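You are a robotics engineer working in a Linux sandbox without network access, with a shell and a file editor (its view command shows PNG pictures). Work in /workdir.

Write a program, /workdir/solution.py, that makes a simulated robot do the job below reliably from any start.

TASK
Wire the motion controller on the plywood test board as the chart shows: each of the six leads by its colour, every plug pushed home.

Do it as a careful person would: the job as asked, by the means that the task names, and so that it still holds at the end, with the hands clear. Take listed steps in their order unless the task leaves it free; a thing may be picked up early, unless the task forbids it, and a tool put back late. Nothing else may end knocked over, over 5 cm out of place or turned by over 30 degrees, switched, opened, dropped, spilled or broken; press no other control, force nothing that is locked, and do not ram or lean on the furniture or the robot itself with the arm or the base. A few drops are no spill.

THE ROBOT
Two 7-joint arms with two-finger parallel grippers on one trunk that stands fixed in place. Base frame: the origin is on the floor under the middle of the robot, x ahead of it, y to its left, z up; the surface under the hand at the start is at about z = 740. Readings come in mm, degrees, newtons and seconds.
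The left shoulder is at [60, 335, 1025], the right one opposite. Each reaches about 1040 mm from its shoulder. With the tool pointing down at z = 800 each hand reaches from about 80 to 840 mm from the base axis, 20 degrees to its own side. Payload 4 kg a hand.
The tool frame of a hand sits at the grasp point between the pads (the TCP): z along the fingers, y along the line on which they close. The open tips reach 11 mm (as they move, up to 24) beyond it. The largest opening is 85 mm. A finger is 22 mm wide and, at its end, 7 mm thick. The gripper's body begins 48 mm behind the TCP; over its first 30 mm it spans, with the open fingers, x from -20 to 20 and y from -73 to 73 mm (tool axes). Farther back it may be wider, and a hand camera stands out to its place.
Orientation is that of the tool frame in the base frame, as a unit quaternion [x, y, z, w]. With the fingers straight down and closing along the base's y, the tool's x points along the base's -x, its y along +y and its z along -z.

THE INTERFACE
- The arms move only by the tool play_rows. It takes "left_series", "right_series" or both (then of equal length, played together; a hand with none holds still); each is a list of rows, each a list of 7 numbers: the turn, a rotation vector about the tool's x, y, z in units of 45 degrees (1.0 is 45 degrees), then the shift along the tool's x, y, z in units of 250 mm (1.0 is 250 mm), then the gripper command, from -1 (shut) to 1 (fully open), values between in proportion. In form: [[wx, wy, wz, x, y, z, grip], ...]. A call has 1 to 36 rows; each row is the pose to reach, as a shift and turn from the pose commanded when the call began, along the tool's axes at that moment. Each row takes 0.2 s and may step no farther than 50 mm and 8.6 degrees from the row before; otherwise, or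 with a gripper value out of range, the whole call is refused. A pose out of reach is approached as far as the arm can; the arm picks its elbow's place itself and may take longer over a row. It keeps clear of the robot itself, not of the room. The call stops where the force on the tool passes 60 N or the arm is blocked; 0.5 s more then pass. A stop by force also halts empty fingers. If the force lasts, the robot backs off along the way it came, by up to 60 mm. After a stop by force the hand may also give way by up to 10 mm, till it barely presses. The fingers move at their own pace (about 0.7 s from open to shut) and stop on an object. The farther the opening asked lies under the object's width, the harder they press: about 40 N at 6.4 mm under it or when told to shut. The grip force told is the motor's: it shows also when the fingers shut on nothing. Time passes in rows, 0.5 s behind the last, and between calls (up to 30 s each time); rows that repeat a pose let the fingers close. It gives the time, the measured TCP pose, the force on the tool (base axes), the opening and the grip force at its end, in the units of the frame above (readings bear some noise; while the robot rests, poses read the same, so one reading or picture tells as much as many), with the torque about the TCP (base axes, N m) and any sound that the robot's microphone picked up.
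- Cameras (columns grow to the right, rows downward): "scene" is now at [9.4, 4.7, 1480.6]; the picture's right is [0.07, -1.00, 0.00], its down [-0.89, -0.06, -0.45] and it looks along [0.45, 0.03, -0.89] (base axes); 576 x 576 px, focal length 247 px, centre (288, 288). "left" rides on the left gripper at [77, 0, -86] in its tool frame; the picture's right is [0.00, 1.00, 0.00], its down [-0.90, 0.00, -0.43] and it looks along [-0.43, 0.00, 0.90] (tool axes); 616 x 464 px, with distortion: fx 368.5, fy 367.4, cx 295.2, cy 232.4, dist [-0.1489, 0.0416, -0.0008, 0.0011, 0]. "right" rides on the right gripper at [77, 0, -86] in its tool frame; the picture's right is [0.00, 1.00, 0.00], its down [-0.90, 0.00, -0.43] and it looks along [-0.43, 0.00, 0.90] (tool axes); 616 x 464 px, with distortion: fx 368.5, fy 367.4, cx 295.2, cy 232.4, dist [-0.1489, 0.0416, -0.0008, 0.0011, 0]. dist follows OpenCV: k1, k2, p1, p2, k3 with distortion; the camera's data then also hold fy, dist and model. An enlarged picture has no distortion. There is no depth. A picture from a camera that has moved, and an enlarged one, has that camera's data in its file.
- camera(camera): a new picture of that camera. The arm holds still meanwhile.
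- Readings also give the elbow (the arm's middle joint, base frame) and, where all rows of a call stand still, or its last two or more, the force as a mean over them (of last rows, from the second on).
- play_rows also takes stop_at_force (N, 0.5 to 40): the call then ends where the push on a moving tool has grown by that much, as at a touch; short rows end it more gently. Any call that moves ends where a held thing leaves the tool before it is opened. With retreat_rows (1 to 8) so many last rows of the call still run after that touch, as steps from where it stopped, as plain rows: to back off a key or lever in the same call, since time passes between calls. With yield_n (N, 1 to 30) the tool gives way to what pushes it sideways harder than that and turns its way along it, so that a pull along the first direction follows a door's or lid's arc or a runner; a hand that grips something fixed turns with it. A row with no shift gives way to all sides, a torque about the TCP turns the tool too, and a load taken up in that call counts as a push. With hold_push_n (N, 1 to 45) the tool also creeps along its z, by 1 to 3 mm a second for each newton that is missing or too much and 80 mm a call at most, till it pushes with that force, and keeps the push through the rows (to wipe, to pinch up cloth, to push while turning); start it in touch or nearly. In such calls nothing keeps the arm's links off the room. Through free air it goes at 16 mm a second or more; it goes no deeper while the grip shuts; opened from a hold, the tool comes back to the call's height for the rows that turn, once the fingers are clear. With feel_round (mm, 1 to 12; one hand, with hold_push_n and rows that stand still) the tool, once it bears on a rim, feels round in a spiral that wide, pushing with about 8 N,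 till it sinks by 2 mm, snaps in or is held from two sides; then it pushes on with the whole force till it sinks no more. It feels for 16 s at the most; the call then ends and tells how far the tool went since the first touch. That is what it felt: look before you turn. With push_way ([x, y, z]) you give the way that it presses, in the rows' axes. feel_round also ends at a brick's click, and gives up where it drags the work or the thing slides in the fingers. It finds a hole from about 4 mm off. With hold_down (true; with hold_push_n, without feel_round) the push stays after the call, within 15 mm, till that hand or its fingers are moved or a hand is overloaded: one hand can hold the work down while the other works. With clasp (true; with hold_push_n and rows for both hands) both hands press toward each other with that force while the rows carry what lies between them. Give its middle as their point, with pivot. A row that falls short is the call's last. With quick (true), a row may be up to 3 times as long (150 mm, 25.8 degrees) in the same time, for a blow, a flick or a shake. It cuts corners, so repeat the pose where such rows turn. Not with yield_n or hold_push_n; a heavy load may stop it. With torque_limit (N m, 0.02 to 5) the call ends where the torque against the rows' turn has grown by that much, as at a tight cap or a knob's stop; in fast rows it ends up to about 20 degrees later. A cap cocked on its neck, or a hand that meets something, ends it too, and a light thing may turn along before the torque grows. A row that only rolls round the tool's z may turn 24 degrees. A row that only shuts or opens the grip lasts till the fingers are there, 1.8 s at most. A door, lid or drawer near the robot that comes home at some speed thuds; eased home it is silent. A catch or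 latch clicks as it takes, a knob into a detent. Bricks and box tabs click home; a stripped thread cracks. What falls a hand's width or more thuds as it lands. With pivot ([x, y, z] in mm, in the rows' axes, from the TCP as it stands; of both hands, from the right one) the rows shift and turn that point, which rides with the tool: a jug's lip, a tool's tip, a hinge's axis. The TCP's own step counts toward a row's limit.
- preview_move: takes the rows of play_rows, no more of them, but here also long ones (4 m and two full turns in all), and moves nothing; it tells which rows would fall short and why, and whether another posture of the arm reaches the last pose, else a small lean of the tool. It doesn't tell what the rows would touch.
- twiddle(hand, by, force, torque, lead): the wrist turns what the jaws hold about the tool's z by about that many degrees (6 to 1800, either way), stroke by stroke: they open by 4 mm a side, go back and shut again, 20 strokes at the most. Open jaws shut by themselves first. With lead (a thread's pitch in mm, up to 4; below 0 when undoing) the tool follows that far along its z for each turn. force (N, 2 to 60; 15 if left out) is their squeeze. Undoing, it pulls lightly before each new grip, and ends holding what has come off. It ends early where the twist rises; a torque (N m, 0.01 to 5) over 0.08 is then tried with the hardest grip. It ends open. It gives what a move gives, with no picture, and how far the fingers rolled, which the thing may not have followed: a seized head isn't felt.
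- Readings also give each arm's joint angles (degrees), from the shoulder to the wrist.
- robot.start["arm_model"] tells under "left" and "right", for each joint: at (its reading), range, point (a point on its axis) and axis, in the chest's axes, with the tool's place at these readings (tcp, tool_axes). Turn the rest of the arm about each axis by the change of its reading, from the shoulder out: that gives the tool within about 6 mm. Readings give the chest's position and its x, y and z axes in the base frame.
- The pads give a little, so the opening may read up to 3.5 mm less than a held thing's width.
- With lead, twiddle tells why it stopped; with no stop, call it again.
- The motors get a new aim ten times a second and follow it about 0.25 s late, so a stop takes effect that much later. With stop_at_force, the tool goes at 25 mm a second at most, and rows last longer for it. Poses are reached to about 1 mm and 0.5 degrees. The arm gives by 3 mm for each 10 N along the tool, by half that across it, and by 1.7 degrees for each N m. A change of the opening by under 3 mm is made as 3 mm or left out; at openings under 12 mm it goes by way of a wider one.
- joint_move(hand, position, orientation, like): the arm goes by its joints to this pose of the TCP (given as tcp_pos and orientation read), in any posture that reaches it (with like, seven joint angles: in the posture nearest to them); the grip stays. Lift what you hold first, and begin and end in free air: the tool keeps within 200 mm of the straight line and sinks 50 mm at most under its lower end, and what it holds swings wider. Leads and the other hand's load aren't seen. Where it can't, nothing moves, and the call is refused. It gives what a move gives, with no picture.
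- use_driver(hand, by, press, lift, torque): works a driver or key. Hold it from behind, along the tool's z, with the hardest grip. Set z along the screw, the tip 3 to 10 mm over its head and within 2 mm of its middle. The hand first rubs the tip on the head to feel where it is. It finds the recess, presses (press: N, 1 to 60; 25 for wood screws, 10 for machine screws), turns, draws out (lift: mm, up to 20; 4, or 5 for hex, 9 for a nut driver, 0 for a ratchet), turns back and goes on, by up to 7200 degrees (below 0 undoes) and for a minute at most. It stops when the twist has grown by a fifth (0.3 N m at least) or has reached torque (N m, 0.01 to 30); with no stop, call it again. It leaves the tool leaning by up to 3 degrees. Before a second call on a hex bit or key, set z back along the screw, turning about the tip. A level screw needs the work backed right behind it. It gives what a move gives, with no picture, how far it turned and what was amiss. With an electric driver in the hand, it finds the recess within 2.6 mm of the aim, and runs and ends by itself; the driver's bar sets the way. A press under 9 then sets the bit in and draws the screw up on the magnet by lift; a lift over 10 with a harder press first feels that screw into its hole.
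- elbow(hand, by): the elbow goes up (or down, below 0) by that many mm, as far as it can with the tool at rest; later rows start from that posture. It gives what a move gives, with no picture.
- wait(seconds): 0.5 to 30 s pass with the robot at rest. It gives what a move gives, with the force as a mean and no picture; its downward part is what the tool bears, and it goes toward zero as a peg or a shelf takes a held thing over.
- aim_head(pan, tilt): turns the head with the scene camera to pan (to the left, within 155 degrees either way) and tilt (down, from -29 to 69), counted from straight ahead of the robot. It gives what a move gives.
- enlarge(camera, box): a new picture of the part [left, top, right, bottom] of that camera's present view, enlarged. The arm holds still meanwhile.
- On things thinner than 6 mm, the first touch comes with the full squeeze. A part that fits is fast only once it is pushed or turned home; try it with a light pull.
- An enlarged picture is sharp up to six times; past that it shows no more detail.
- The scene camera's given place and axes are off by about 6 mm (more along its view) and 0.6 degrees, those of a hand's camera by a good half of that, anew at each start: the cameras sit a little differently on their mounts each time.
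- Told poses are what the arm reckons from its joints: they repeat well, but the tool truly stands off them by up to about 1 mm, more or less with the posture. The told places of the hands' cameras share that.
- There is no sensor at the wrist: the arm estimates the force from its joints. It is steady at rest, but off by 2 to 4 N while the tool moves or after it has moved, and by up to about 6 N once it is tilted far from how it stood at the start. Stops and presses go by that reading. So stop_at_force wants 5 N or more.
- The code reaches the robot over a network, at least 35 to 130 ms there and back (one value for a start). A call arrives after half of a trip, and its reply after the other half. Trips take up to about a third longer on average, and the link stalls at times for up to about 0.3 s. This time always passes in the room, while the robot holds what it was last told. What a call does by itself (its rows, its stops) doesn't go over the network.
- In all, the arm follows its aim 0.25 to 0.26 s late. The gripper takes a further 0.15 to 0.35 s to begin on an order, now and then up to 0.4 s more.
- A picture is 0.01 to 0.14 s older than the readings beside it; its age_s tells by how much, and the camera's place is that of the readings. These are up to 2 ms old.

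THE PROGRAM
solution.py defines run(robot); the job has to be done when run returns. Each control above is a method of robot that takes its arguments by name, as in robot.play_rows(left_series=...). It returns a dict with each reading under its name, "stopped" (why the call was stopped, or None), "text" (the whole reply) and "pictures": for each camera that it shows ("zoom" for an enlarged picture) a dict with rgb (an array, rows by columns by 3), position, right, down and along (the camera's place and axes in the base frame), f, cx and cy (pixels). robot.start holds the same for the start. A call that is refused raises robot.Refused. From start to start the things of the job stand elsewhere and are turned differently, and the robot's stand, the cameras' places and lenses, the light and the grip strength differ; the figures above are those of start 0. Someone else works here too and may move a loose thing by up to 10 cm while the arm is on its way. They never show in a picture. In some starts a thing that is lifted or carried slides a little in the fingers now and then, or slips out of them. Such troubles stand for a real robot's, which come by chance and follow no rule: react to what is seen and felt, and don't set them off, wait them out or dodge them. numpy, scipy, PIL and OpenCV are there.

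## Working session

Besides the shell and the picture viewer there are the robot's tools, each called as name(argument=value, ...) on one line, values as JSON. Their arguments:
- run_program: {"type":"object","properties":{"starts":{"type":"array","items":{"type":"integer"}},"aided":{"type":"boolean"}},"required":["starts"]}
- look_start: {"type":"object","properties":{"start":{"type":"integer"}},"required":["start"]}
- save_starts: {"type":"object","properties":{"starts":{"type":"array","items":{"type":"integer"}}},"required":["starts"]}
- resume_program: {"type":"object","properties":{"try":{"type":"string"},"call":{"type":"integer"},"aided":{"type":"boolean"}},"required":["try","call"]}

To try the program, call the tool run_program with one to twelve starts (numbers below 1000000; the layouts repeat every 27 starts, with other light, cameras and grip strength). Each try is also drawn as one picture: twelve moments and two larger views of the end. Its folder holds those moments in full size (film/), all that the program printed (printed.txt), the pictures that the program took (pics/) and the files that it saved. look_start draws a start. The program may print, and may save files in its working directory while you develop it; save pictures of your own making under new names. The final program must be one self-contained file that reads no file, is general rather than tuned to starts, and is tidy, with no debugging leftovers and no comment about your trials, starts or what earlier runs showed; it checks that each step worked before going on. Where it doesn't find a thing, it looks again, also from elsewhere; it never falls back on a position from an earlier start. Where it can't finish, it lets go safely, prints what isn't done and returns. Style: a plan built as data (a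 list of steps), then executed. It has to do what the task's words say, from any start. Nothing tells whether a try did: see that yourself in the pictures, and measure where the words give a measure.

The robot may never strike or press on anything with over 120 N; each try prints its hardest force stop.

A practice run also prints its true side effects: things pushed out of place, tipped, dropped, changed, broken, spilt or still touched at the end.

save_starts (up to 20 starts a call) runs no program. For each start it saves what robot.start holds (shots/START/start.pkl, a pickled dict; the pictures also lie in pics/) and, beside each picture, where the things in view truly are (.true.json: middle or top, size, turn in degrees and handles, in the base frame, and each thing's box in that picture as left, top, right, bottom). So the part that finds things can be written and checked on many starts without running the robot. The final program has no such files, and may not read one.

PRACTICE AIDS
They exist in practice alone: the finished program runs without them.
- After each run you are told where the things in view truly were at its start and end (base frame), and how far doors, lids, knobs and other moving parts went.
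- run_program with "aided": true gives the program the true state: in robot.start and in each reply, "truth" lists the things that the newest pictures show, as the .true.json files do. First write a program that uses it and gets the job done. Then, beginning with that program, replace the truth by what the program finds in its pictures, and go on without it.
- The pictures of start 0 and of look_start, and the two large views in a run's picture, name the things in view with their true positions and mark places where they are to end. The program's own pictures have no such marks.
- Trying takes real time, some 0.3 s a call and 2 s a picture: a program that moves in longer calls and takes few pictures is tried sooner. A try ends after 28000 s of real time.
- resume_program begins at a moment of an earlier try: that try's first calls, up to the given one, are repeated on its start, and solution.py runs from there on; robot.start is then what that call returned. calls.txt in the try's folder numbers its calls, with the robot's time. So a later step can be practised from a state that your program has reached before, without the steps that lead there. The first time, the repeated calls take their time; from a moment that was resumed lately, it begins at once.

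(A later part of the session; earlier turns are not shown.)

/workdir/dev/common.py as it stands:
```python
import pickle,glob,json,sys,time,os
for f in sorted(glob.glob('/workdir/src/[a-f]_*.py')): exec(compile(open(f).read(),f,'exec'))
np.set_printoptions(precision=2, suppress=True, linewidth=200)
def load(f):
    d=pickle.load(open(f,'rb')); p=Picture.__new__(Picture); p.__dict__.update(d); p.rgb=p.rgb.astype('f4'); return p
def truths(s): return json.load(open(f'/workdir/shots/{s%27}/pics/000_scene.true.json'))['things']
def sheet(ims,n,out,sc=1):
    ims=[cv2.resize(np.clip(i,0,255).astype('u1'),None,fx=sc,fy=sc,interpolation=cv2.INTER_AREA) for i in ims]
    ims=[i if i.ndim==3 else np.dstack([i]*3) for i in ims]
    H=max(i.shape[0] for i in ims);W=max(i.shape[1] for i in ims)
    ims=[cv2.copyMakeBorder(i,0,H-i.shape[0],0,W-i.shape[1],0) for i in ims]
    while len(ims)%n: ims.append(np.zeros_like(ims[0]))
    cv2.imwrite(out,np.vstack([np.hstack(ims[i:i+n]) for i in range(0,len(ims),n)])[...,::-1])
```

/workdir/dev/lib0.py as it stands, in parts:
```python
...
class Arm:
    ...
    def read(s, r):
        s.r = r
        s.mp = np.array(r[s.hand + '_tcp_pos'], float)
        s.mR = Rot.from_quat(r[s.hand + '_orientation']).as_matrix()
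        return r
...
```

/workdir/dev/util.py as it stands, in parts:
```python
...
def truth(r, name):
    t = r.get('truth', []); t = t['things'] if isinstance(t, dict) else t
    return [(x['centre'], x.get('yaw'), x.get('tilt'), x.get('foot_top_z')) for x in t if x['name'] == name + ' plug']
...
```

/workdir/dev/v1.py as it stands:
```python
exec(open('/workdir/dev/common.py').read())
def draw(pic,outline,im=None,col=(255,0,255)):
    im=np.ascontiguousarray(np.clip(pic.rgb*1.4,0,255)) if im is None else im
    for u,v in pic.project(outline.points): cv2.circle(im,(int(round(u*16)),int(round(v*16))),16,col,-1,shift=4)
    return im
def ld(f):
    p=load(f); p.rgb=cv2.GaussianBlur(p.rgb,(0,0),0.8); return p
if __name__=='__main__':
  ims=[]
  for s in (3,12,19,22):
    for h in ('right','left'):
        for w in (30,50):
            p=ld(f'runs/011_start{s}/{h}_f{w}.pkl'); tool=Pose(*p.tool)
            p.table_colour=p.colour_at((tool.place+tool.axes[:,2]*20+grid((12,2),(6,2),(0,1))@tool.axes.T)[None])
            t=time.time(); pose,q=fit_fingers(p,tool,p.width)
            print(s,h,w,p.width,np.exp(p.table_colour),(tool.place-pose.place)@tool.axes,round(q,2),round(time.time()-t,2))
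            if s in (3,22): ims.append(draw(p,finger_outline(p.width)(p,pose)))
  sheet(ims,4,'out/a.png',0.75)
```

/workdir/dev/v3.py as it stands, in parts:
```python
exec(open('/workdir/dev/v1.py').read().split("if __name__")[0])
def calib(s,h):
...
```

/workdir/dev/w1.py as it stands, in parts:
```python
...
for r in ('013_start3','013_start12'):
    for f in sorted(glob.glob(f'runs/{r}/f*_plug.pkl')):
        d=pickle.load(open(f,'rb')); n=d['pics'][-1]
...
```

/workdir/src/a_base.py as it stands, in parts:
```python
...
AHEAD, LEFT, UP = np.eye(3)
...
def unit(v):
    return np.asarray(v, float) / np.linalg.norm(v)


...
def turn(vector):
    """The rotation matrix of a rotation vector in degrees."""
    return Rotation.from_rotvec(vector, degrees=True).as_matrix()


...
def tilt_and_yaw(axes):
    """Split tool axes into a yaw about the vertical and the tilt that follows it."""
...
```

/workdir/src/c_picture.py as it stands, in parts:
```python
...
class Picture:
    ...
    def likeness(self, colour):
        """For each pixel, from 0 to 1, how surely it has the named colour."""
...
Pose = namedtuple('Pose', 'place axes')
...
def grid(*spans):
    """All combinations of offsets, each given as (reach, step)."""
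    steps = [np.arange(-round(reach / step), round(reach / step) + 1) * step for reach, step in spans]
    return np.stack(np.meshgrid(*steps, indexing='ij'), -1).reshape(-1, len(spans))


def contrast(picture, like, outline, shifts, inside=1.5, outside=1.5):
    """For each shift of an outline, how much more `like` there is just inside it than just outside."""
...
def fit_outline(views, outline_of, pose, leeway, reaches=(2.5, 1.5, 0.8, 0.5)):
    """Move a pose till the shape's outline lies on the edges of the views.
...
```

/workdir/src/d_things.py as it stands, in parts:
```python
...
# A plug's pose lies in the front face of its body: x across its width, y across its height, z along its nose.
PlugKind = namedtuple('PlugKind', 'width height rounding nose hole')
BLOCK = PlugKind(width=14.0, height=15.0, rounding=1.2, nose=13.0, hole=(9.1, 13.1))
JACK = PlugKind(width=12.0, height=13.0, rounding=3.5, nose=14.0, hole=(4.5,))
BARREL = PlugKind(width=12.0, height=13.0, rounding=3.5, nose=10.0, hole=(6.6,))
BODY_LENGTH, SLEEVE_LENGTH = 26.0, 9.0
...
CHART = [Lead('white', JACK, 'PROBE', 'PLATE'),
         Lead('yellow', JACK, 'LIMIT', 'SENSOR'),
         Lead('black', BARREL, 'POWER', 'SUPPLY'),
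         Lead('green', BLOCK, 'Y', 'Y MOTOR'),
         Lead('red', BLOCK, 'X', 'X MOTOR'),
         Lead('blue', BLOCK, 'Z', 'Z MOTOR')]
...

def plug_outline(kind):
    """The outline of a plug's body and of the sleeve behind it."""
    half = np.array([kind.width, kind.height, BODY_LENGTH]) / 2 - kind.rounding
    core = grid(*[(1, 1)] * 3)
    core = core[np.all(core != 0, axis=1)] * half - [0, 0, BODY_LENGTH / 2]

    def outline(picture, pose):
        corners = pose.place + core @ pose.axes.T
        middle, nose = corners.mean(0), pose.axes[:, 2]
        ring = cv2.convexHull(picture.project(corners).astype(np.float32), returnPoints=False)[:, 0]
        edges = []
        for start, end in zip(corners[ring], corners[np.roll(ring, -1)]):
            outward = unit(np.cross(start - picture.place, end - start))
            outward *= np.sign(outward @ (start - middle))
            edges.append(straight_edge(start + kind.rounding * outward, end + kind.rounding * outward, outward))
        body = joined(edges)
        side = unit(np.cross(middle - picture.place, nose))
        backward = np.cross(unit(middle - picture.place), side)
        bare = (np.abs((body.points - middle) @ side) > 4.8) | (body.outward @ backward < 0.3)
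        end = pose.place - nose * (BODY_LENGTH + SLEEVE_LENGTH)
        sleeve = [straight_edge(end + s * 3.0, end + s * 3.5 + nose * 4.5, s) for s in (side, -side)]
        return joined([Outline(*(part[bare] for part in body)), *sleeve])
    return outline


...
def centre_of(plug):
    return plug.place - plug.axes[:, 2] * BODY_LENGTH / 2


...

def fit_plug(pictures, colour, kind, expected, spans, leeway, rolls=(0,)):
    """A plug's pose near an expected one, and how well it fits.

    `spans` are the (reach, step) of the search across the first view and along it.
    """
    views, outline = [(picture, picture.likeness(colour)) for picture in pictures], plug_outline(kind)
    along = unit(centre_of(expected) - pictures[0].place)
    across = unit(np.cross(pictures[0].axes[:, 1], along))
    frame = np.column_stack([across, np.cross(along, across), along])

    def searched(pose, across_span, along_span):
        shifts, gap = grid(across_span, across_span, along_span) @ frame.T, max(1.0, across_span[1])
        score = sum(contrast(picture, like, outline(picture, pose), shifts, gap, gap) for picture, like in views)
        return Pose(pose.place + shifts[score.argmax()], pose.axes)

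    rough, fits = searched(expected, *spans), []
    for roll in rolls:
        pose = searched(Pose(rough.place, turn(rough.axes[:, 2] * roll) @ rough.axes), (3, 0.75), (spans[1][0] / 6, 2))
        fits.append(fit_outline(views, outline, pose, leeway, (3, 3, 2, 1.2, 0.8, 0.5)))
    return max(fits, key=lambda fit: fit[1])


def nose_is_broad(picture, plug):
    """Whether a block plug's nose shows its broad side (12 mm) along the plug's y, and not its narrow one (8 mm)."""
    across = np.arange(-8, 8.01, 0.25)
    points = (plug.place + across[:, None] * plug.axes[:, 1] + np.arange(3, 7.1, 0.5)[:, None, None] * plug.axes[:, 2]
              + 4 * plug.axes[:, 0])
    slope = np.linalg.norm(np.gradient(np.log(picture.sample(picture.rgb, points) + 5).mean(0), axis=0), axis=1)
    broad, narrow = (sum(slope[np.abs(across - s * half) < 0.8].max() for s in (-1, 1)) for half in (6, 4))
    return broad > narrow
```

View /workdir/out/a.png

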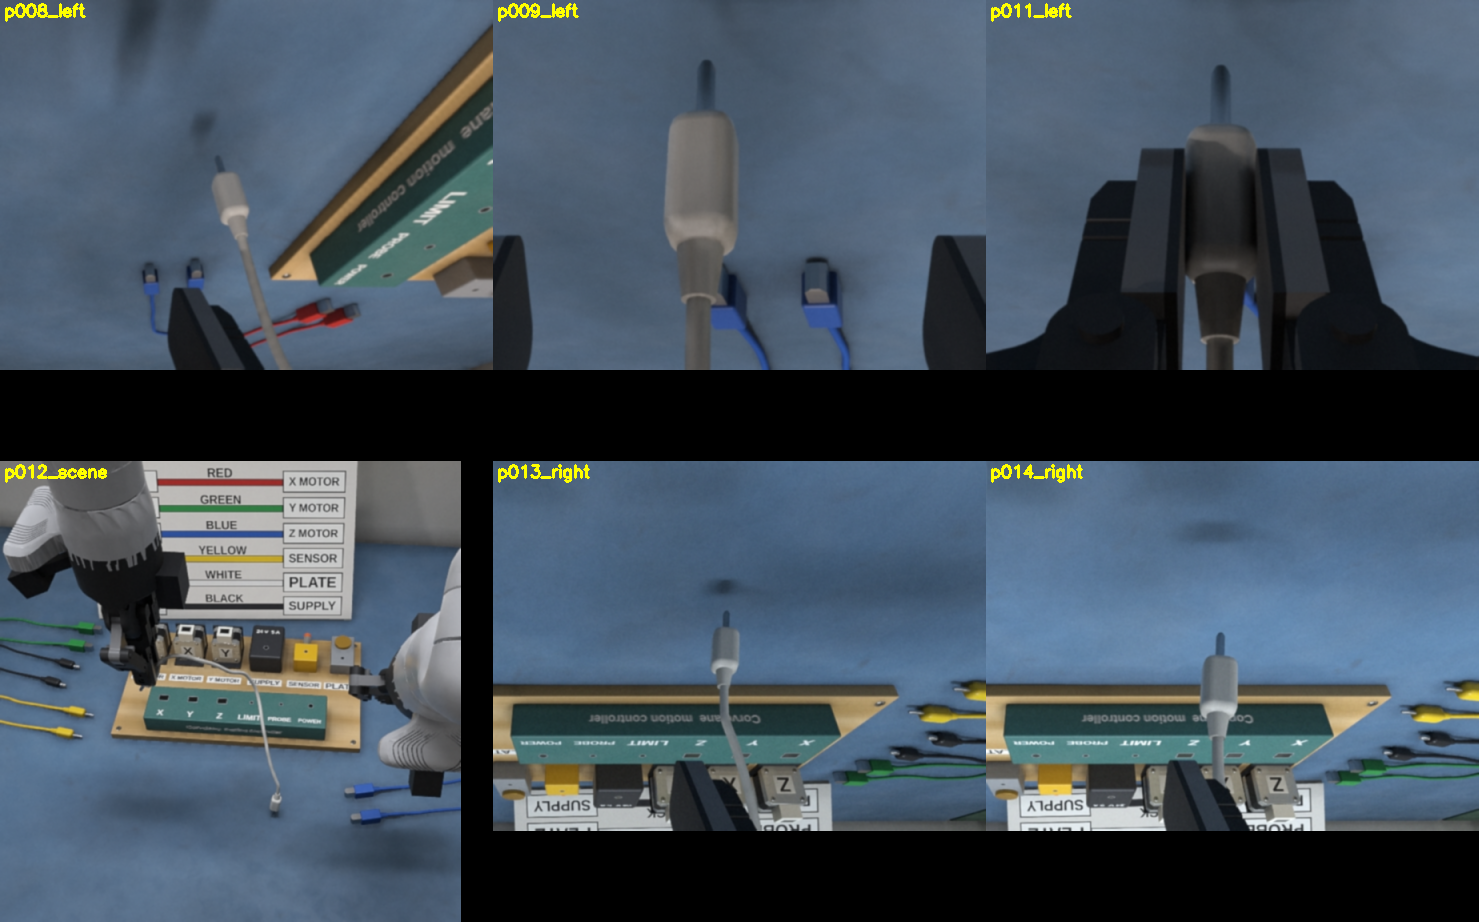

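```bash
cd /workdir; cat > dev/x1.py <<'E'
exec(open('/workdir/dev/v1.py').read())
ims=[];rows=[]
for r in sorted(glob.glob('runs/014_*')):
    for f in sorted(glob.glob(f'{r}/f*_plug.pkl')):
        d=pickle.load(open(f,'rb'))
        if len(d['pics'])!=2: continue
        p=ld(glob.glob(f"{r}/p{d['pics'][1]:03d}_*.pkl")[0])
        ts=[t for t in p.truth if t['name']==d['colour']+' plug' and t['centre'][2]<900]
        print(r,d['pics'],d['colour'],'q %.2f'%d['q'],[(t['centre'],t.get('yaw'),t.get('tilt')) for t in ts])
        if d['colour'] in('white','yellow','black'):
            im=np.ascontiguousarray(np.clip(p.rgb*1.5,0,255)); cv2.putText(im,f"{r[-7:]} {d['pics'][1]}",(4,20),0,0.7,(255,255,0),2); ims.append(im)
print(len(ims)); sheet(ims[:20],5,'out/a.png',0.6)
print(p.truth[:3])
E
python3 dev/x1.py
```

```text
3 right 30 30.4 [71.95 83.91 91.76] [-1.44 -0.13 -7.4 ] 1.0 0.22
3 right 50 50.4 [58.58 68.54 75.38] [-2.18 -0.12 -3.55] 0.94 0.19
3 left 30 30.4 [67.45 83.74 92.63] [-3.22  1.43  5.93] 0.95 0.19
3 left 50 50.4 [71.12 87.99 97.25] [-3.79  1.37  9.31] 0.98 0.2
12 right 30 30.0 [59.61 78.02 98.3 ] [-1.95  3.84  7.58] 0.89 0.2
12 right 50 50.2 [ 62.14  81.09 103.3 ] [-2.05  3.89 10.12] 0.88 0.19
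12 left 30 30.4 [66.17 78.61 93.09] [ 0.55 -1.77 -6.95] 1.0 0.2
12 left 50 50.5 [69.86 82.89 97.81] [-0.04 -1.72 -3.34] 1.0 0.19
19 right 30 30.0 [61.15 74.26 85.95] [-2.21  0.47  5.47] 0.91 0.19
19 right 50 50.0 [60.29 72.8  85.  ] [-2.48  0.36  8.19] 0.86 0.19
19 left 30 30.4 [67.63 82.33 97.2 ] [ 0.08 -2.24 -1.97] 1.0 0.2
19 left 50 50.4 [62.83 77.   91.04] [-0.81 -2.18  1.91] 0.94 0.2
22 right 30 30.0 [63.86 81.05 93.76] [ 0.09 -0.17 -2.47] 1.0 0.2
22 right 50 50.2 [63.38 80.3  93.16] [-0.13 -0.27  0.35] 0.99 0.2
22 left 30 30.4 [56.67 71.17 80.22] [-1.86 -0.82 -5.08] 0.99 0.19
22 left 50 50.5 [46.48 58.99 66.81] [-2.39 -0.81 -1.52] 0.99 0.19
runs/014_start12 [8, 9] white q 0.54 [([453.0, 137.0, 796.0], -82.0, 3)]
runs/014_start12 [14, 15] white q 0.34 [([439.0, 115.0, 825.0], 99.0, 13)]
runs/014_start19 [8, 9] white q 0.54 [([403.0, -17.0, 798.0], -81.0, 3)]
runs/014_start19 [13, 14] white q 0.76 [([407.0, -31.0, 781.0], 99.0, 12)]
runs/014_start19 [31, 32] yellow q 0.55 [([400.0, -24.0, 784.0], -92.0, 4)]
runs/014_start19 [37, 38] yellow q 0.35 [([387.0, 8.0, 824.0], -63.0, 16)]
runs/014_start19 [39, 40] yellow q 0.23 [([395.0, -4.0, 810.0], -63.0, 16)]
runs/014_start19 [41, 42] yellow q 0.21 [([393.0, -1.0, 814.0], -63.0, 16)]
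runs/014_start19 [43, 44] yellow q 0.20 [([393.0, -1.0, 814.0], -63.0, 16)]
runs/014_start22 [8, 9] white q 0.71 [([455.0, 107.0, 785.0], 4.0, 3)]
runs/014_start22 [14, 15] white q 0.42 [([426.0, 111.0, 822.0], 31.0, 10)]
runs/014_start22 [16, 17] white q 0.38 [([426.0, 111.0, 822.0], 31.0, 10)]
runs/014_start22 [18, 19] white q 0.70 [([469.0, 128.0, 786.0], 32.0, 10)]
runs/014_start22 [22, 23] white q 0.30 [([444.0, 126.0, 818.0], 33.0, 14)]
runs/014_start22 [29, 30] white q 0.27 [([435.0, 120.0, 865.0], 21.0, 16)]
runs/014_start22 [45, 46] green q 0.64 [([456.0, 124.0, 800.0], -83.0, 4)]
runs/014_start22 [51, 52] green q 0.92 [([457.0, 126.0, 798.0], -89.0, 8)]
runs/014_start22 [66, 67] red q 0.83 [([457.0, 126.0, 801.0], 179.0, 3)]
runs/014_start22 [68, 69] red q 1.00 [([457.0, 130.0, 798.0], 87.0, 3)]
runs/014_start3 [8, 9] white q 0.61 [([402.0, -20.0, 792.0], -82.0, 3)]
runs/014_start3 [13, 14] white q 0.93 [([406.0, -28.0, 782.0], 99.0, 10)]
runs/014_start3 [26, 27] yellow q 0.46 [([396.0, -9.0, 780.0], -86.0, 6)]
runs/014_start3 [28, 29] yellow q 0.46 [([395.0, -21.0, 801.0], -88.0, 2)]
runs/014_start3 [30, 31] yellow q 0.80 [([396.0, -17.0, 801.0], -88.0, 3)]
runs/014_start3 [35, 36] yellow q 0.45 [([399.0, 0.0, 776.0], 4.0, 9)]
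runs/014_start3 [37, 38] yellow q 0.55 [([402.0, -25.0, 796.0], 4.0, 9)]
runs/014_start3 [44, 45] black q 0.51 []
runs/014_start3 [80, 81] green q 0.48 [([404.0, -34.0, 795.0], -97.0, 2)]
runs/014_start3 [82, 83] green q 0.70 [([390.0, 0.0, 795.0], -95.0, 4)]
runs/014_start3 [88, 89] green q 0.81 [([404.0, -25.0, 795.0], -91.0, 14)]
runs/014_start3 [130, 131] red q 0.99 [([402.0, -21.0, 799.0], -89.0, 3)]
runs/014_start3 [136, 137] red q 0.94 [([405.0, -25.0, 798.0], 89.0, 14)]
runs/014_start3 [150, 151] blue q 0.46 [([398.0, -40.0, 787.0], -78.0, 7)]
runs/014_start3 [152, 153] blue q 0.98 [([406.0, 1.0, 799.0], -89.0, 3)]
runs/014_start3 [157, 158] blue q 0.99 [([410.0, -34.0, 776.0], 100.0, 13)]
runs/014_start5 [8, 9] white q 0.52 [([404.0, 82.0, 796.0], -83.0, 3)]
runs/014_start5 [22, 23] white q 0.77 [([437.0, 84.0, 808.0], 79.0, 11)]
runs/014_start5 [45, 46] yellow q 0.92 [([398.0, 65.0, 787.0], -101.0, 3)]
runs/014_start5 [51, 52] yellow q 0.39 [([394.0, 95.0, 820.0], -72.0, 13)]
runs/014_start5 [53, 54] yellow q 0.43 [([397.0, 93.0, 811.0], -72.0, 13)]
runs/014_start5 [55, 56] yellow q 0.44 [([397.0, 93.0, 811.0], -72.0, 13)]
runs/014_start5 [57, 58] yellow q 0.44 [([397.0, 93.0, 811.0], -72.0, 13)]
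runs/014_start5 [74, 75] yellow q 0.33 [([405.0, 67.0, 814.0], -88.0, 32)]
runs/014_start5 [79, 80] yellow q 0.39 [([404.0, 63.0, 815.0], -88.0, 32)]
runs/014_start5 [84, 85] yellow q 0.35 [([407.0, 66.0, 814.0], -88.0, 33)]
runs/014_start5 [86, 87] yellow q 0.30 [([407.0, 66.0, 814.0], -88.0, 33)]
runs/014_start5 [91, 92] black q 0.71 []
runs/014_start5 [97, 98] black q 0.30 []
runs/014_start5 [99, 100] black q 0.26 []
runs/014_start5 [101, 102] black q 0.31 []
runs/014_start5 [103, 104] black q 0.27 []
runs/014_start5 [131, 132] black q 0.39 []
runs/014_start5 [136, 137] green q 0.48 [([387.0, 59.0, 798.0], -99.0, 5)]
runs/014_start5 [138, 139] green q 0.87 [([403.0, 63.0, 798.0], -91.0, 3)]
runs/014_start5 [144, 145] green q 0.84 [([408.0, 72.0, 796.0], -89.0, 13)]
runs/014_start5 [215, 216] blue q 0.98 [([399.0, 81.0, 788.0], -82.0, 4)]
runs/014_start5 [221, 222] blue q 0.84 [([379.0, 60.0, 823.0], 97.0, 12)]
runs/014_start9 [8, 9] white q 0.55 [([401.0, 136.0, 795.0], -81.0, 3)]
runs/014_start9 [14, 15] white q 0.22 [([389.0, 126.0, 832.0], 110.0, 14)]
runs/014_start9 [16, 17] white q 0.30 [([388.0, 172.0, 852.0], 91.0, 32)]
runs/014_start9 [18, 19] white q 0.32 [([405.0, 169.0, 827.0], 95.0, 29)]
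runs/014_start9 [20, 21] white q 0.29 [([377.0, 114.0, 834.0], 100.0, 18)]
runs/014_start9 [38, 39] yellow q 0.58 [([413.0, 120.0, 786.0], -79.0, 3)]
runs/014_start9 [43, 44] yellow q 0.55 [([404.0, 139.0, 777.0], -38.0, 10)]
runs/014_start9 [46, 47] yellow q 0.54 [([403.0, 138.0, 777.0], -38.0, 11)]
runs/014_start9 [49, 50] yellow q 0.51 [([403.0, 139.0, 777.0], -38.0, 11)]
runs/014_start9 [52, 53] yellow q 0.51 [([402.0, 138.0, 777.0], -38.0, 11)]
runs/014_start9 [55, 56] yellow q 0.51 [([405.0, 140.0, 777.0], -38.0, 11)]
runs/014_start9 [58, 59] yellow q 0.48 [([403.0, 138.0, 777.0], -38.0, 11)]
runs/014_start9 [60, 61] yellow q 0.58 [([405.0, 130.0, 805.0], -38.0, 11)]
runs/014_start9 [63, 64] yellow q 0.63 [([405.0, 130.0, 805.0], -38.0, 11)]
runs/014_start9 [66, 67] yellow q 0.57 [([405.0, 127.0, 800.0], -38.0, 11)]
runs/014_start9 [69, 70] yellow q 0.60 [([405.0, 127.0, 799.0], -38.0, 11)]
runs/014_start9 [72, 73] yellow q 0.58 [([406.0, 129.0, 803.0], -38.0, 11)]
runs/014_start9 [75, 76] yellow q 0.64 [([406.0, 129.0, 803.0], -38.0, 11)]
runs/014_start9 [78, 79] yellow q 0.57 [([406.0, 129.0, 803.0], -38.0, 11)]
59
[{'name': 'red lead', 'centre': [690.0, -208.0, 747.0], 'corners': [[720.0, -265.0, 742.0], [693.0, -127.0, 747.0], [660.0, -133.0, 747.0], [678.0, -272.0, 745.0]], 'top_z': 757.0}, {'name': 'red plug', 'centre': [653.0, -113.0, 747.0], 'size': [15.0, 14.0, 48.0], 'yaw': 49.0, 'tilt': 90, 'foot_top_z': [740.0, 755.0]}, {'name': 'red plug', 'centre': [688.0, -105.0, 747.0], 'size': [15.0, 14.0, 48.0], 'yaw': 48.0, 'tilt': 90, 'foot_top_z': [740.0, 755.0]}]
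```

View /workdir/out/a.png

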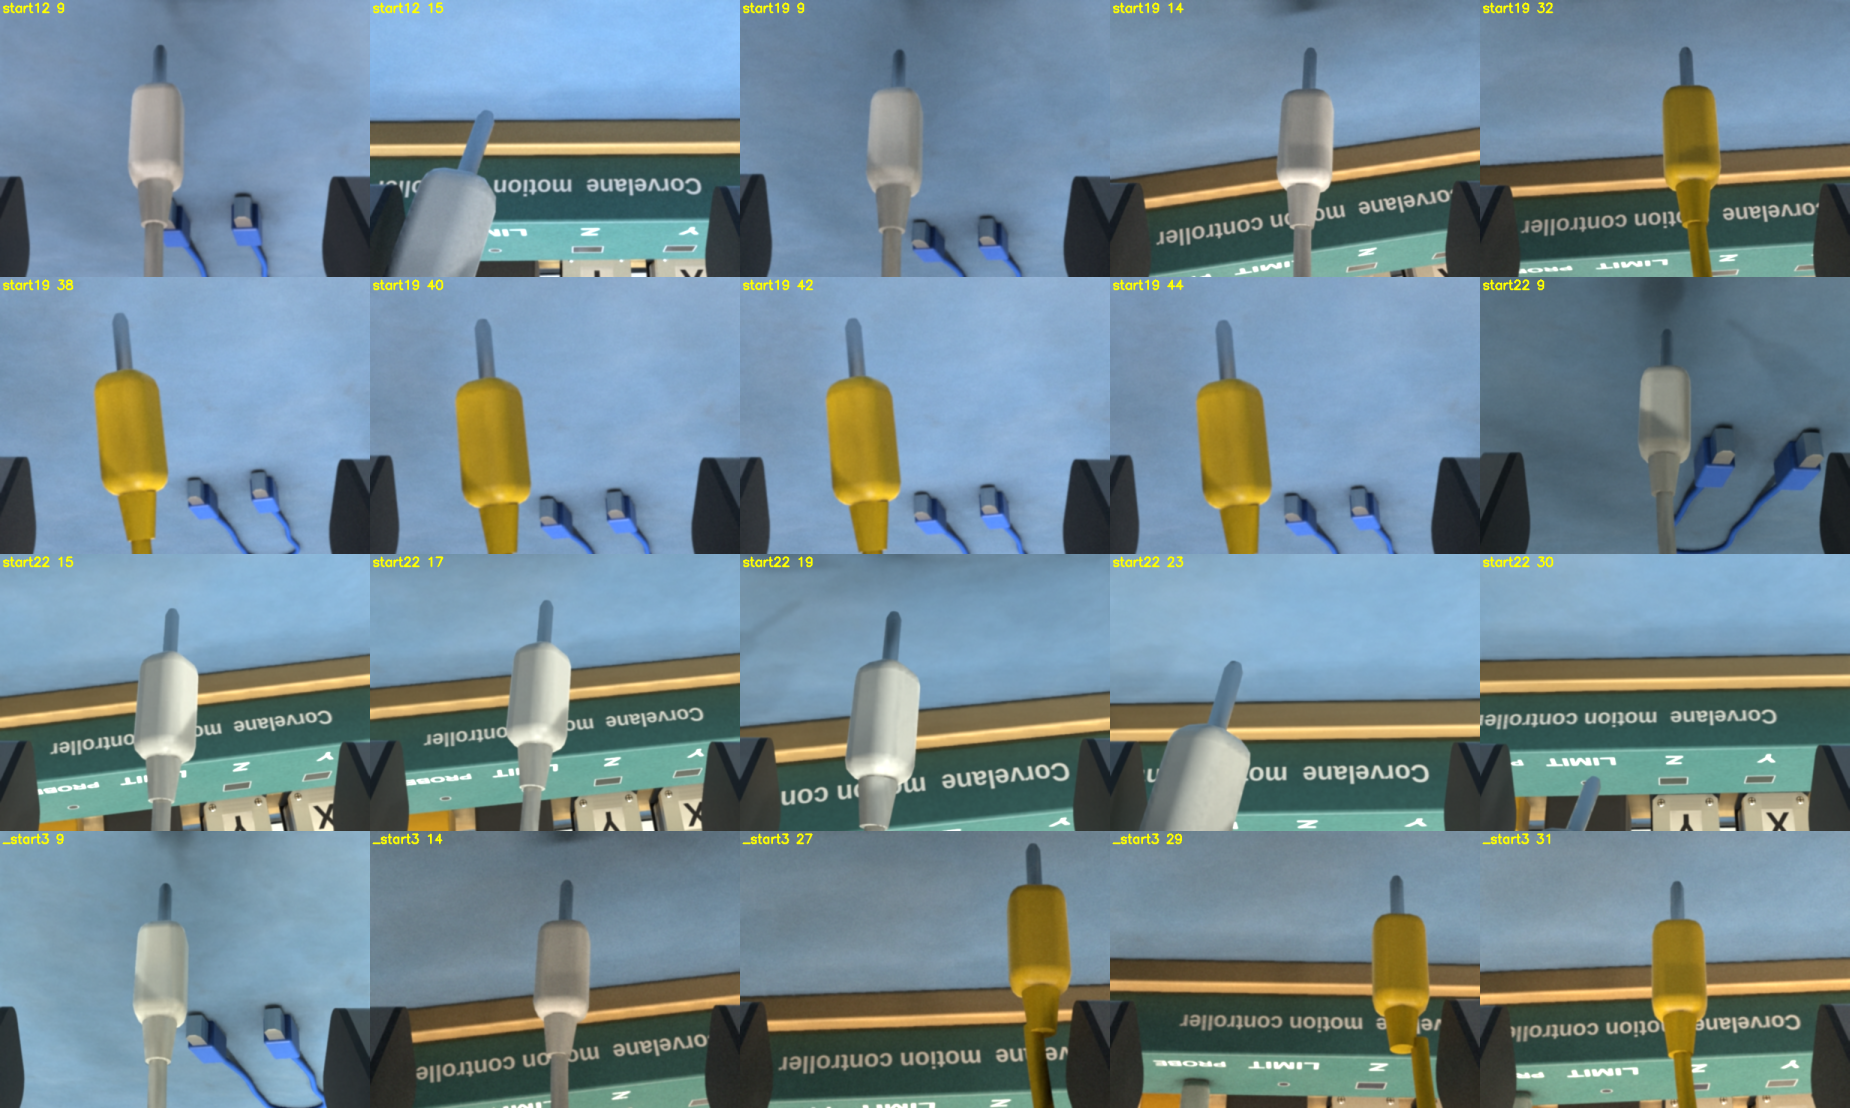

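```bash
cd /workdir; sed -i 's/^if __name__==.__main__.:/if False:/' dev/v1.py; cat > dev/x2.py <<'E'
exec(open('/workdir/dev/v1.py').read())
ims=[];seen=set()
for r in sorted(glob.glob('runs/014_*')):
    for f in sorted(glob.glob(f'{r}/f*_plug.pkl')):
        d=pickle.load(open(f,'rb'))
        if len(d['pics'])!=1 or d['args'][0][0][0]<50 or d['colour'] not in('white','black'): continue
        fn=glob.glob(f"{r}/p{d['pics'][0]:03d}_*.pkl")[0]; key=(r,d['colour'],fn[-9:])
        if key in seen: continue
        seen.add(key); p=ld(fn)
        im=np.ascontiguousarray(np.clip(p.rgb*1.4,0,255)); cv2.putText(im,f"{r[-7:]} {d['pics'][0]}",(4,20),0,0.7,(255,255,0),2)
        ims+= [im,p.likeness(d['colour'])*255]
print(len(ims)); sheet(ims,6,'out/a.png',0.5)
E
python3 dev/x2.py
```

```text
36
```

View /workdir/out/a.png

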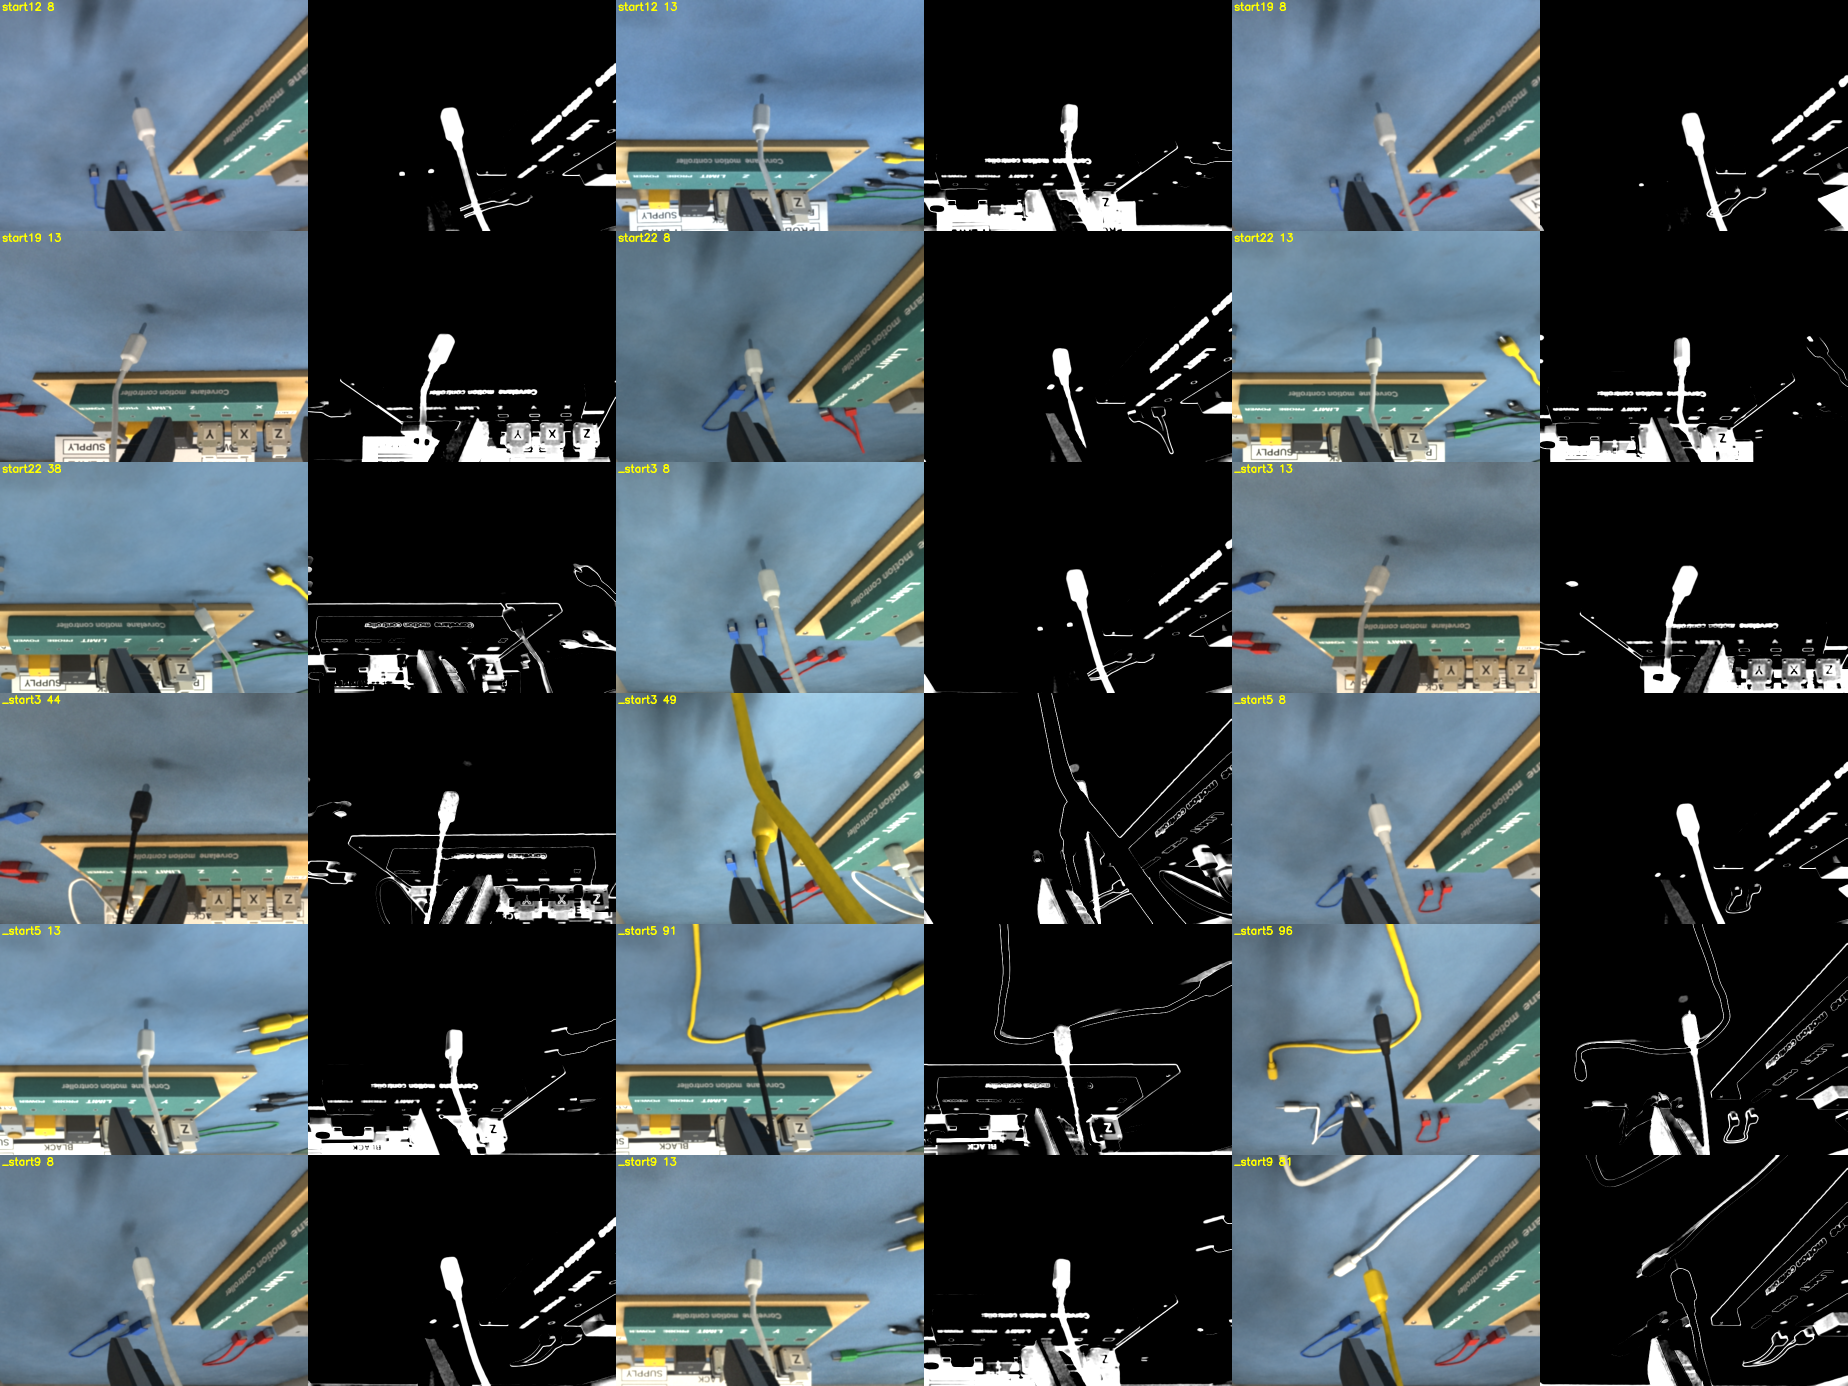

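```bash
cd /workdir; cp -r src src_v1; python3 - <<'E'
import re
s=open('src/d_things.py').read()
a=s.index('def plug_outline(kind):'); b=s.index('    def outline(picture, pose):\n        corners')
s=s[:a]+'''def plug_outline(kind):
    """The outline of a plug's body, a box with bevelled edges, and of the sleeve behind it."""
    signs = grid(*[(1, 1)] * 3)
    signs, half = signs[np.all(signs != 0, axis=1)], np.array([kind.width, kind.height, BODY_LENGTH]) / 2 - kind.rounding
    core = np.vstack([signs * (half - kind.bevel * (1 - axis)) for axis in np.eye(3)]) - [0, 0, BODY_LENGTH / 2]

'''+s[b:]
s=s.replace("'width height rounding nose hole'","'width height bevel rounding nose hole'")
s=s.replace("rounding=1.2,","bevel=0.0, rounding=1.2,").replace("rounding=3.5,","bevel=1.5, rounding=1.0,")
a=s.index('def fit_plug('); b=s.index('def nose_is_broad')
s=s[:a]+'''def turned(plug, vector):
    """A plug's pose turned about its body's centre."""
    axes = turn(vector) @ plug.axes
    return Pose(centre_of(plug) + axes[:, 2] * BODY_LENGTH / 2, axes)


def search_plug(views, outline, plug, turns, shifts, gap):
    """Of all the turns and shifts of a plug, the one that the views bear out best."""
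    trials = [turned(plug, vector) for vector in turns]
    scores = np.array([sum(contrast(picture, like, outline(picture, trial), shifts, gap, gap) for picture, like in views)
                       for trial in trials])
    trial, shift = np.unravel_index(scores.argmax(), scores.shape)
    return Pose(trials[trial].place + shifts[shift], trials[trial].axes)


def spot_hanging(views, kind, expected):
    """A hanging plug's pose from views from different places, and how well it fits."""
    outline, fits = plug_outline(kind), []
    for first in views[:2]:
        along = unit(centre_of(expected) - first[0].place)
        across = unit(np.cross(along, UP))
        shifts = grid((70, 2), (70, 2), (0, 1)) @ [across, np.cross(along, across), along]
        plug = search_plug([first], outline, expected, grid((36, 12)) * along, shifts, 2.0)
        along = unit(centre_of(plug) - first[0].place)
        shifts = grid((3, 1.5), (3, 1.5), (90, 2)) @ [across, np.cross(along, across), along]
        plug = search_plug(views, outline, plug, grid((45, 15)) * across, shifts, 1.5)
        fits.append(fit_plug(views, kind, plug, range(-45, 45, 15)))
    return max(fits, key=lambda fit: fit[1])


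def fit_plug(views, kind, plug, rolls=(0,)):
    """A plug's pose near an expected one, and how well it fits."""
    outline, fits = plug_outline(kind), []
    for roll in rolls:
        trial = search_plug(views, outline, plug, [plug.axes[:, 2] * roll], grid(*[(4, 1)] * 3), 1.0)
        fits.append(fit_outline(views, outline, trial, [9, 9, 9, 15, 15, 15], (3, 3, 2, 1.2, 0.8, 0.5)))
    return max(fits, key=lambda fit: fit[1])


'''+s[b:]
open('src/d_things.py','w').write(s)
E
cat > dev/x3.py <<'E'
exec(open('/workdir/dev/v1.py').read())
def pairs():
  seen=set()
  for r in sorted(glob.glob('runs/014_*')):
    for f in sorted(glob.glob(f'{r}/f*_plug.pkl')):
        d=pickle.load(open(f,'rb'))
        if len(d['pics'])!=2: continue
        ps=[ld(glob.glob(f"{r}/p{n:03d}_*.pkl")[0]) for n in d['pics']]
        ts=[[t for t in p.truth if t['name']==d['colour']+' plug' and t['centre'][2]<900] for p in ps]
        t=ts[1][0] if ts[1] else None
        key=(r,d['colour'],t and t['yaw'],t and t['tilt'])
        if key in seen: continue
        seen.add(key)
        if t and ts[0] and np.linalg.norm(np.array(t['centre'])-ts[0][0]['centre'])>1.5: continue
        d0=pickle.load(open(f"{r}/f{d['pics'][0]:03d}_plug.pkl",'rb'))
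        kind=[l.kind for l in CHART if l.colour==d['colour']][0]._replace(width=d['kind'][0],height=d['kind'][1])
        yield r,d,ps,t,kind,Pose(*d0['expected'])
if __name__=='__main__' and len(sys.argv)>1:
  ims=[];out=[]
  for r,d,ps,t,kind,exp in pairs():
    views=[(p,p.likeness(d['colour'])) for p in ps]; t0=time.time()
    plug,q=spot_hanging(views,kind,exp); tl,yw=tilt_and_yaw(plug.axes)
    print(r[-7:],d['pics'],d['colour'],'q %.2f'%q,'tilt %.0f'%np.linalg.norm(tl),'yaw %.0f'%(yw%90), t and (plug.place-8.5*plug.axes[:,2]-t['centre'],t['tilt'],t['yaw']%90),'%.1fs'%(time.time()-t0),flush=True)
    out.append((r,d['pics'],d['colour'],tuple(kind),tuple(plug),q,t))
    if kind.width<13.5 and q>.4: ims.append(draw(ps[1],plug_outline(kind)(ps[1],plug))[60:420,150:470])
  pickle.dump(out,open('out/hang.pkl','wb')); sheet(ims[:18],6,'out/a.png',1)
E
python3 dev/x3.py 1
```

```text
start12 [8, 9] white q 0.74 tilt 7 yaw 6 (array([-1.19, -0.85, -1.92]), 3, 8.0) 1.2s
start19 [8, 9] white q 0.74 tilt 6 yaw 6 (array([ 1.55,  0.48, -2.5 ]), 3, 9.0) 1.2s
start19 [13, 14] white q 0.82 tilt 11 yaw 83 (array([-2.66,  0.35, -1.41]), 12, 9.0) 1.4s
start19 [37, 38] yellow q 0.69 tilt 11 yaw 17 (array([ 1.  ,  0.27, -1.92]), 16, 27.0) 1.3s
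start22 [8, 9] white q 0.85 tilt 13 yaw 7 (array([0.48, 4.68, 2.12]), 3, 4.0) 1.3s
start22 [14, 15] white q 0.64 tilt 12 yaw 12 (array([ 1.06,  0.38, -0.97]), 10, 31.0) 1.3s
start22 [18, 19] white q 0.77 tilt 10 yaw 8 (array([-0.86,  0.19, -1.09]), 10, 32.0) 1.3s
start22 [45, 46] green q 0.72 tilt 4 yaw 16 (array([ 1.19,  1.04, -2.54]), 4, 7.0) 1.5s
start22 [51, 52] green q 0.94 tilt 7 yaw 2 (array([-0.68,  2.59, -0.2 ]), 8, 1.0) 1.4s
start22 [66, 67] red q 0.82 tilt 7 yaw 83 (array([ 0.3 ,  2.53, -0.96]), 3, 89.0) 1.5s
start22 [68, 69] red q 1.00 tilt 3 yaw 88 (array([ 0.6 ,  1.44, -0.73]), 3, 87.0) 1.5s
_start3 [8, 9] white q 0.70 tilt 17 yaw 88 (array([ 0.48,  2.76, -0.2 ]), 3, 8.0) 1.3s
_start3 [13, 14] white q 0.93 tilt 9 yaw 12 (array([-3.13, -0.77, -0.08]), 10, 9.0) 1.4s
_start3 [30, 31] yellow q 0.91 tilt 3 yaw 85 (array([-3.46, -0.51,  0.39]), 3, 2.0) 1.4s
_start3 [35, 36] yellow q 0.81 tilt 8 yaw 9 (array([ 0.1 ,  2.09, -0.72]), 9, 4.0) 1.3s
_start3 [44, 45] black q 0.60 tilt 2 yaw 75 None 1.3s
_start3 [82, 83] green q 0.76 tilt 7 yaw 85 (array([-2.99,  0.37, -1.44]), 4, 85.0) 1.5s
_start3 [88, 89] green q 0.94 tilt 14 yaw 88 (array([ 0.63,  1.71, -1.99]), 14, 89.0) 1.6s
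_start3 [130, 131] red q 0.99 tilt 4 yaw 2 (array([ 0.68,  0.89, -2.05]), 3, 1.0) 1.6s
_start3 [136, 137] red q 0.99 tilt 14 yaw 88 (array([-3.71, -0.23, -1.11]), 14, 89.0) 1.6s
_start3 [152, 153] blue q 0.99 tilt 4 yaw 1 (array([-0.11,  0.5 , -2.18]), 3, 1.0) 1.6s
_start3 [157, 158] blue q 0.99 tilt 13 yaw 10 (array([-3.03, -0.63, -1.24]), 13, 10.0) 1.6s
_start5 [22, 23] white q 0.86 tilt 12 yaw 5 (array([-0.31, -0.37, -2.36]), 11, 79.0) 1.4s
_start5 [45, 46] yellow q 0.81 tilt 3 yaw 81 (array([-0.17, -0.83, -2.53]), 3, 79.0) 1.4s
_start5 [51, 52] yellow q 0.72 tilt 10 yaw 11 (array([-1.36,  0.19, -1.19]), 13, 18.0) 1.4s
_start5 [74, 75] yellow q 0.60 tilt 35 yaw 84 (array([ 0.44, -0.95, -2.  ]), 32, 2.0) 1.4s
_start5 [84, 85] yellow q 0.59 tilt 36 yaw 87 (array([ 1.03, -0.43, -2.92]), 33, 2.0) 1.4s
_start5 [91, 92] black q 0.64 tilt 5 yaw 88 None 1.4s
_start5 [138, 139] green q 0.88 tilt 3 yaw 89 (array([-1.46, -1.23, -2.8 ]), 3, 89.0) 1.6s
_start5 [144, 145] green q 0.94 tilt 13 yaw 3 (array([-0.89,  1.41, -1.94]), 13, 1.0) 1.6s
_start5 [215, 216] blue q 1.00 tilt 6 yaw 8 (array([-0.43,  0.96, -1.54]), 4, 8.0) 1.5s
_start5 [221, 222] blue q 0.83 tilt 14 yaw 8 (array([-2.73, -0.67, -2.44]), 12, 7.0) 1.6s
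_start9 [8, 9] white q 0.72 tilt 7 yaw 5 (array([ 0.41,  1.35, -1.9 ]), 3, 9.0) 1.3s
_start9 [38, 39] yellow q 0.68 tilt 8 yaw 4 (array([ 1.28,  1.42, -1.29]), 3, 11.0) 1.4s
_start9 [43, 44] yellow q 0.76 tilt 8 yaw 22 (array([-0.54,  2.55, -1.43]), 10, 52.0) 1.5s
_start9 [46, 47] yellow q 0.81 tilt 9 yaw 21 (array([ 0.2 ,  3.1 , -1.43]), 11, 52.0) 1.5s
```

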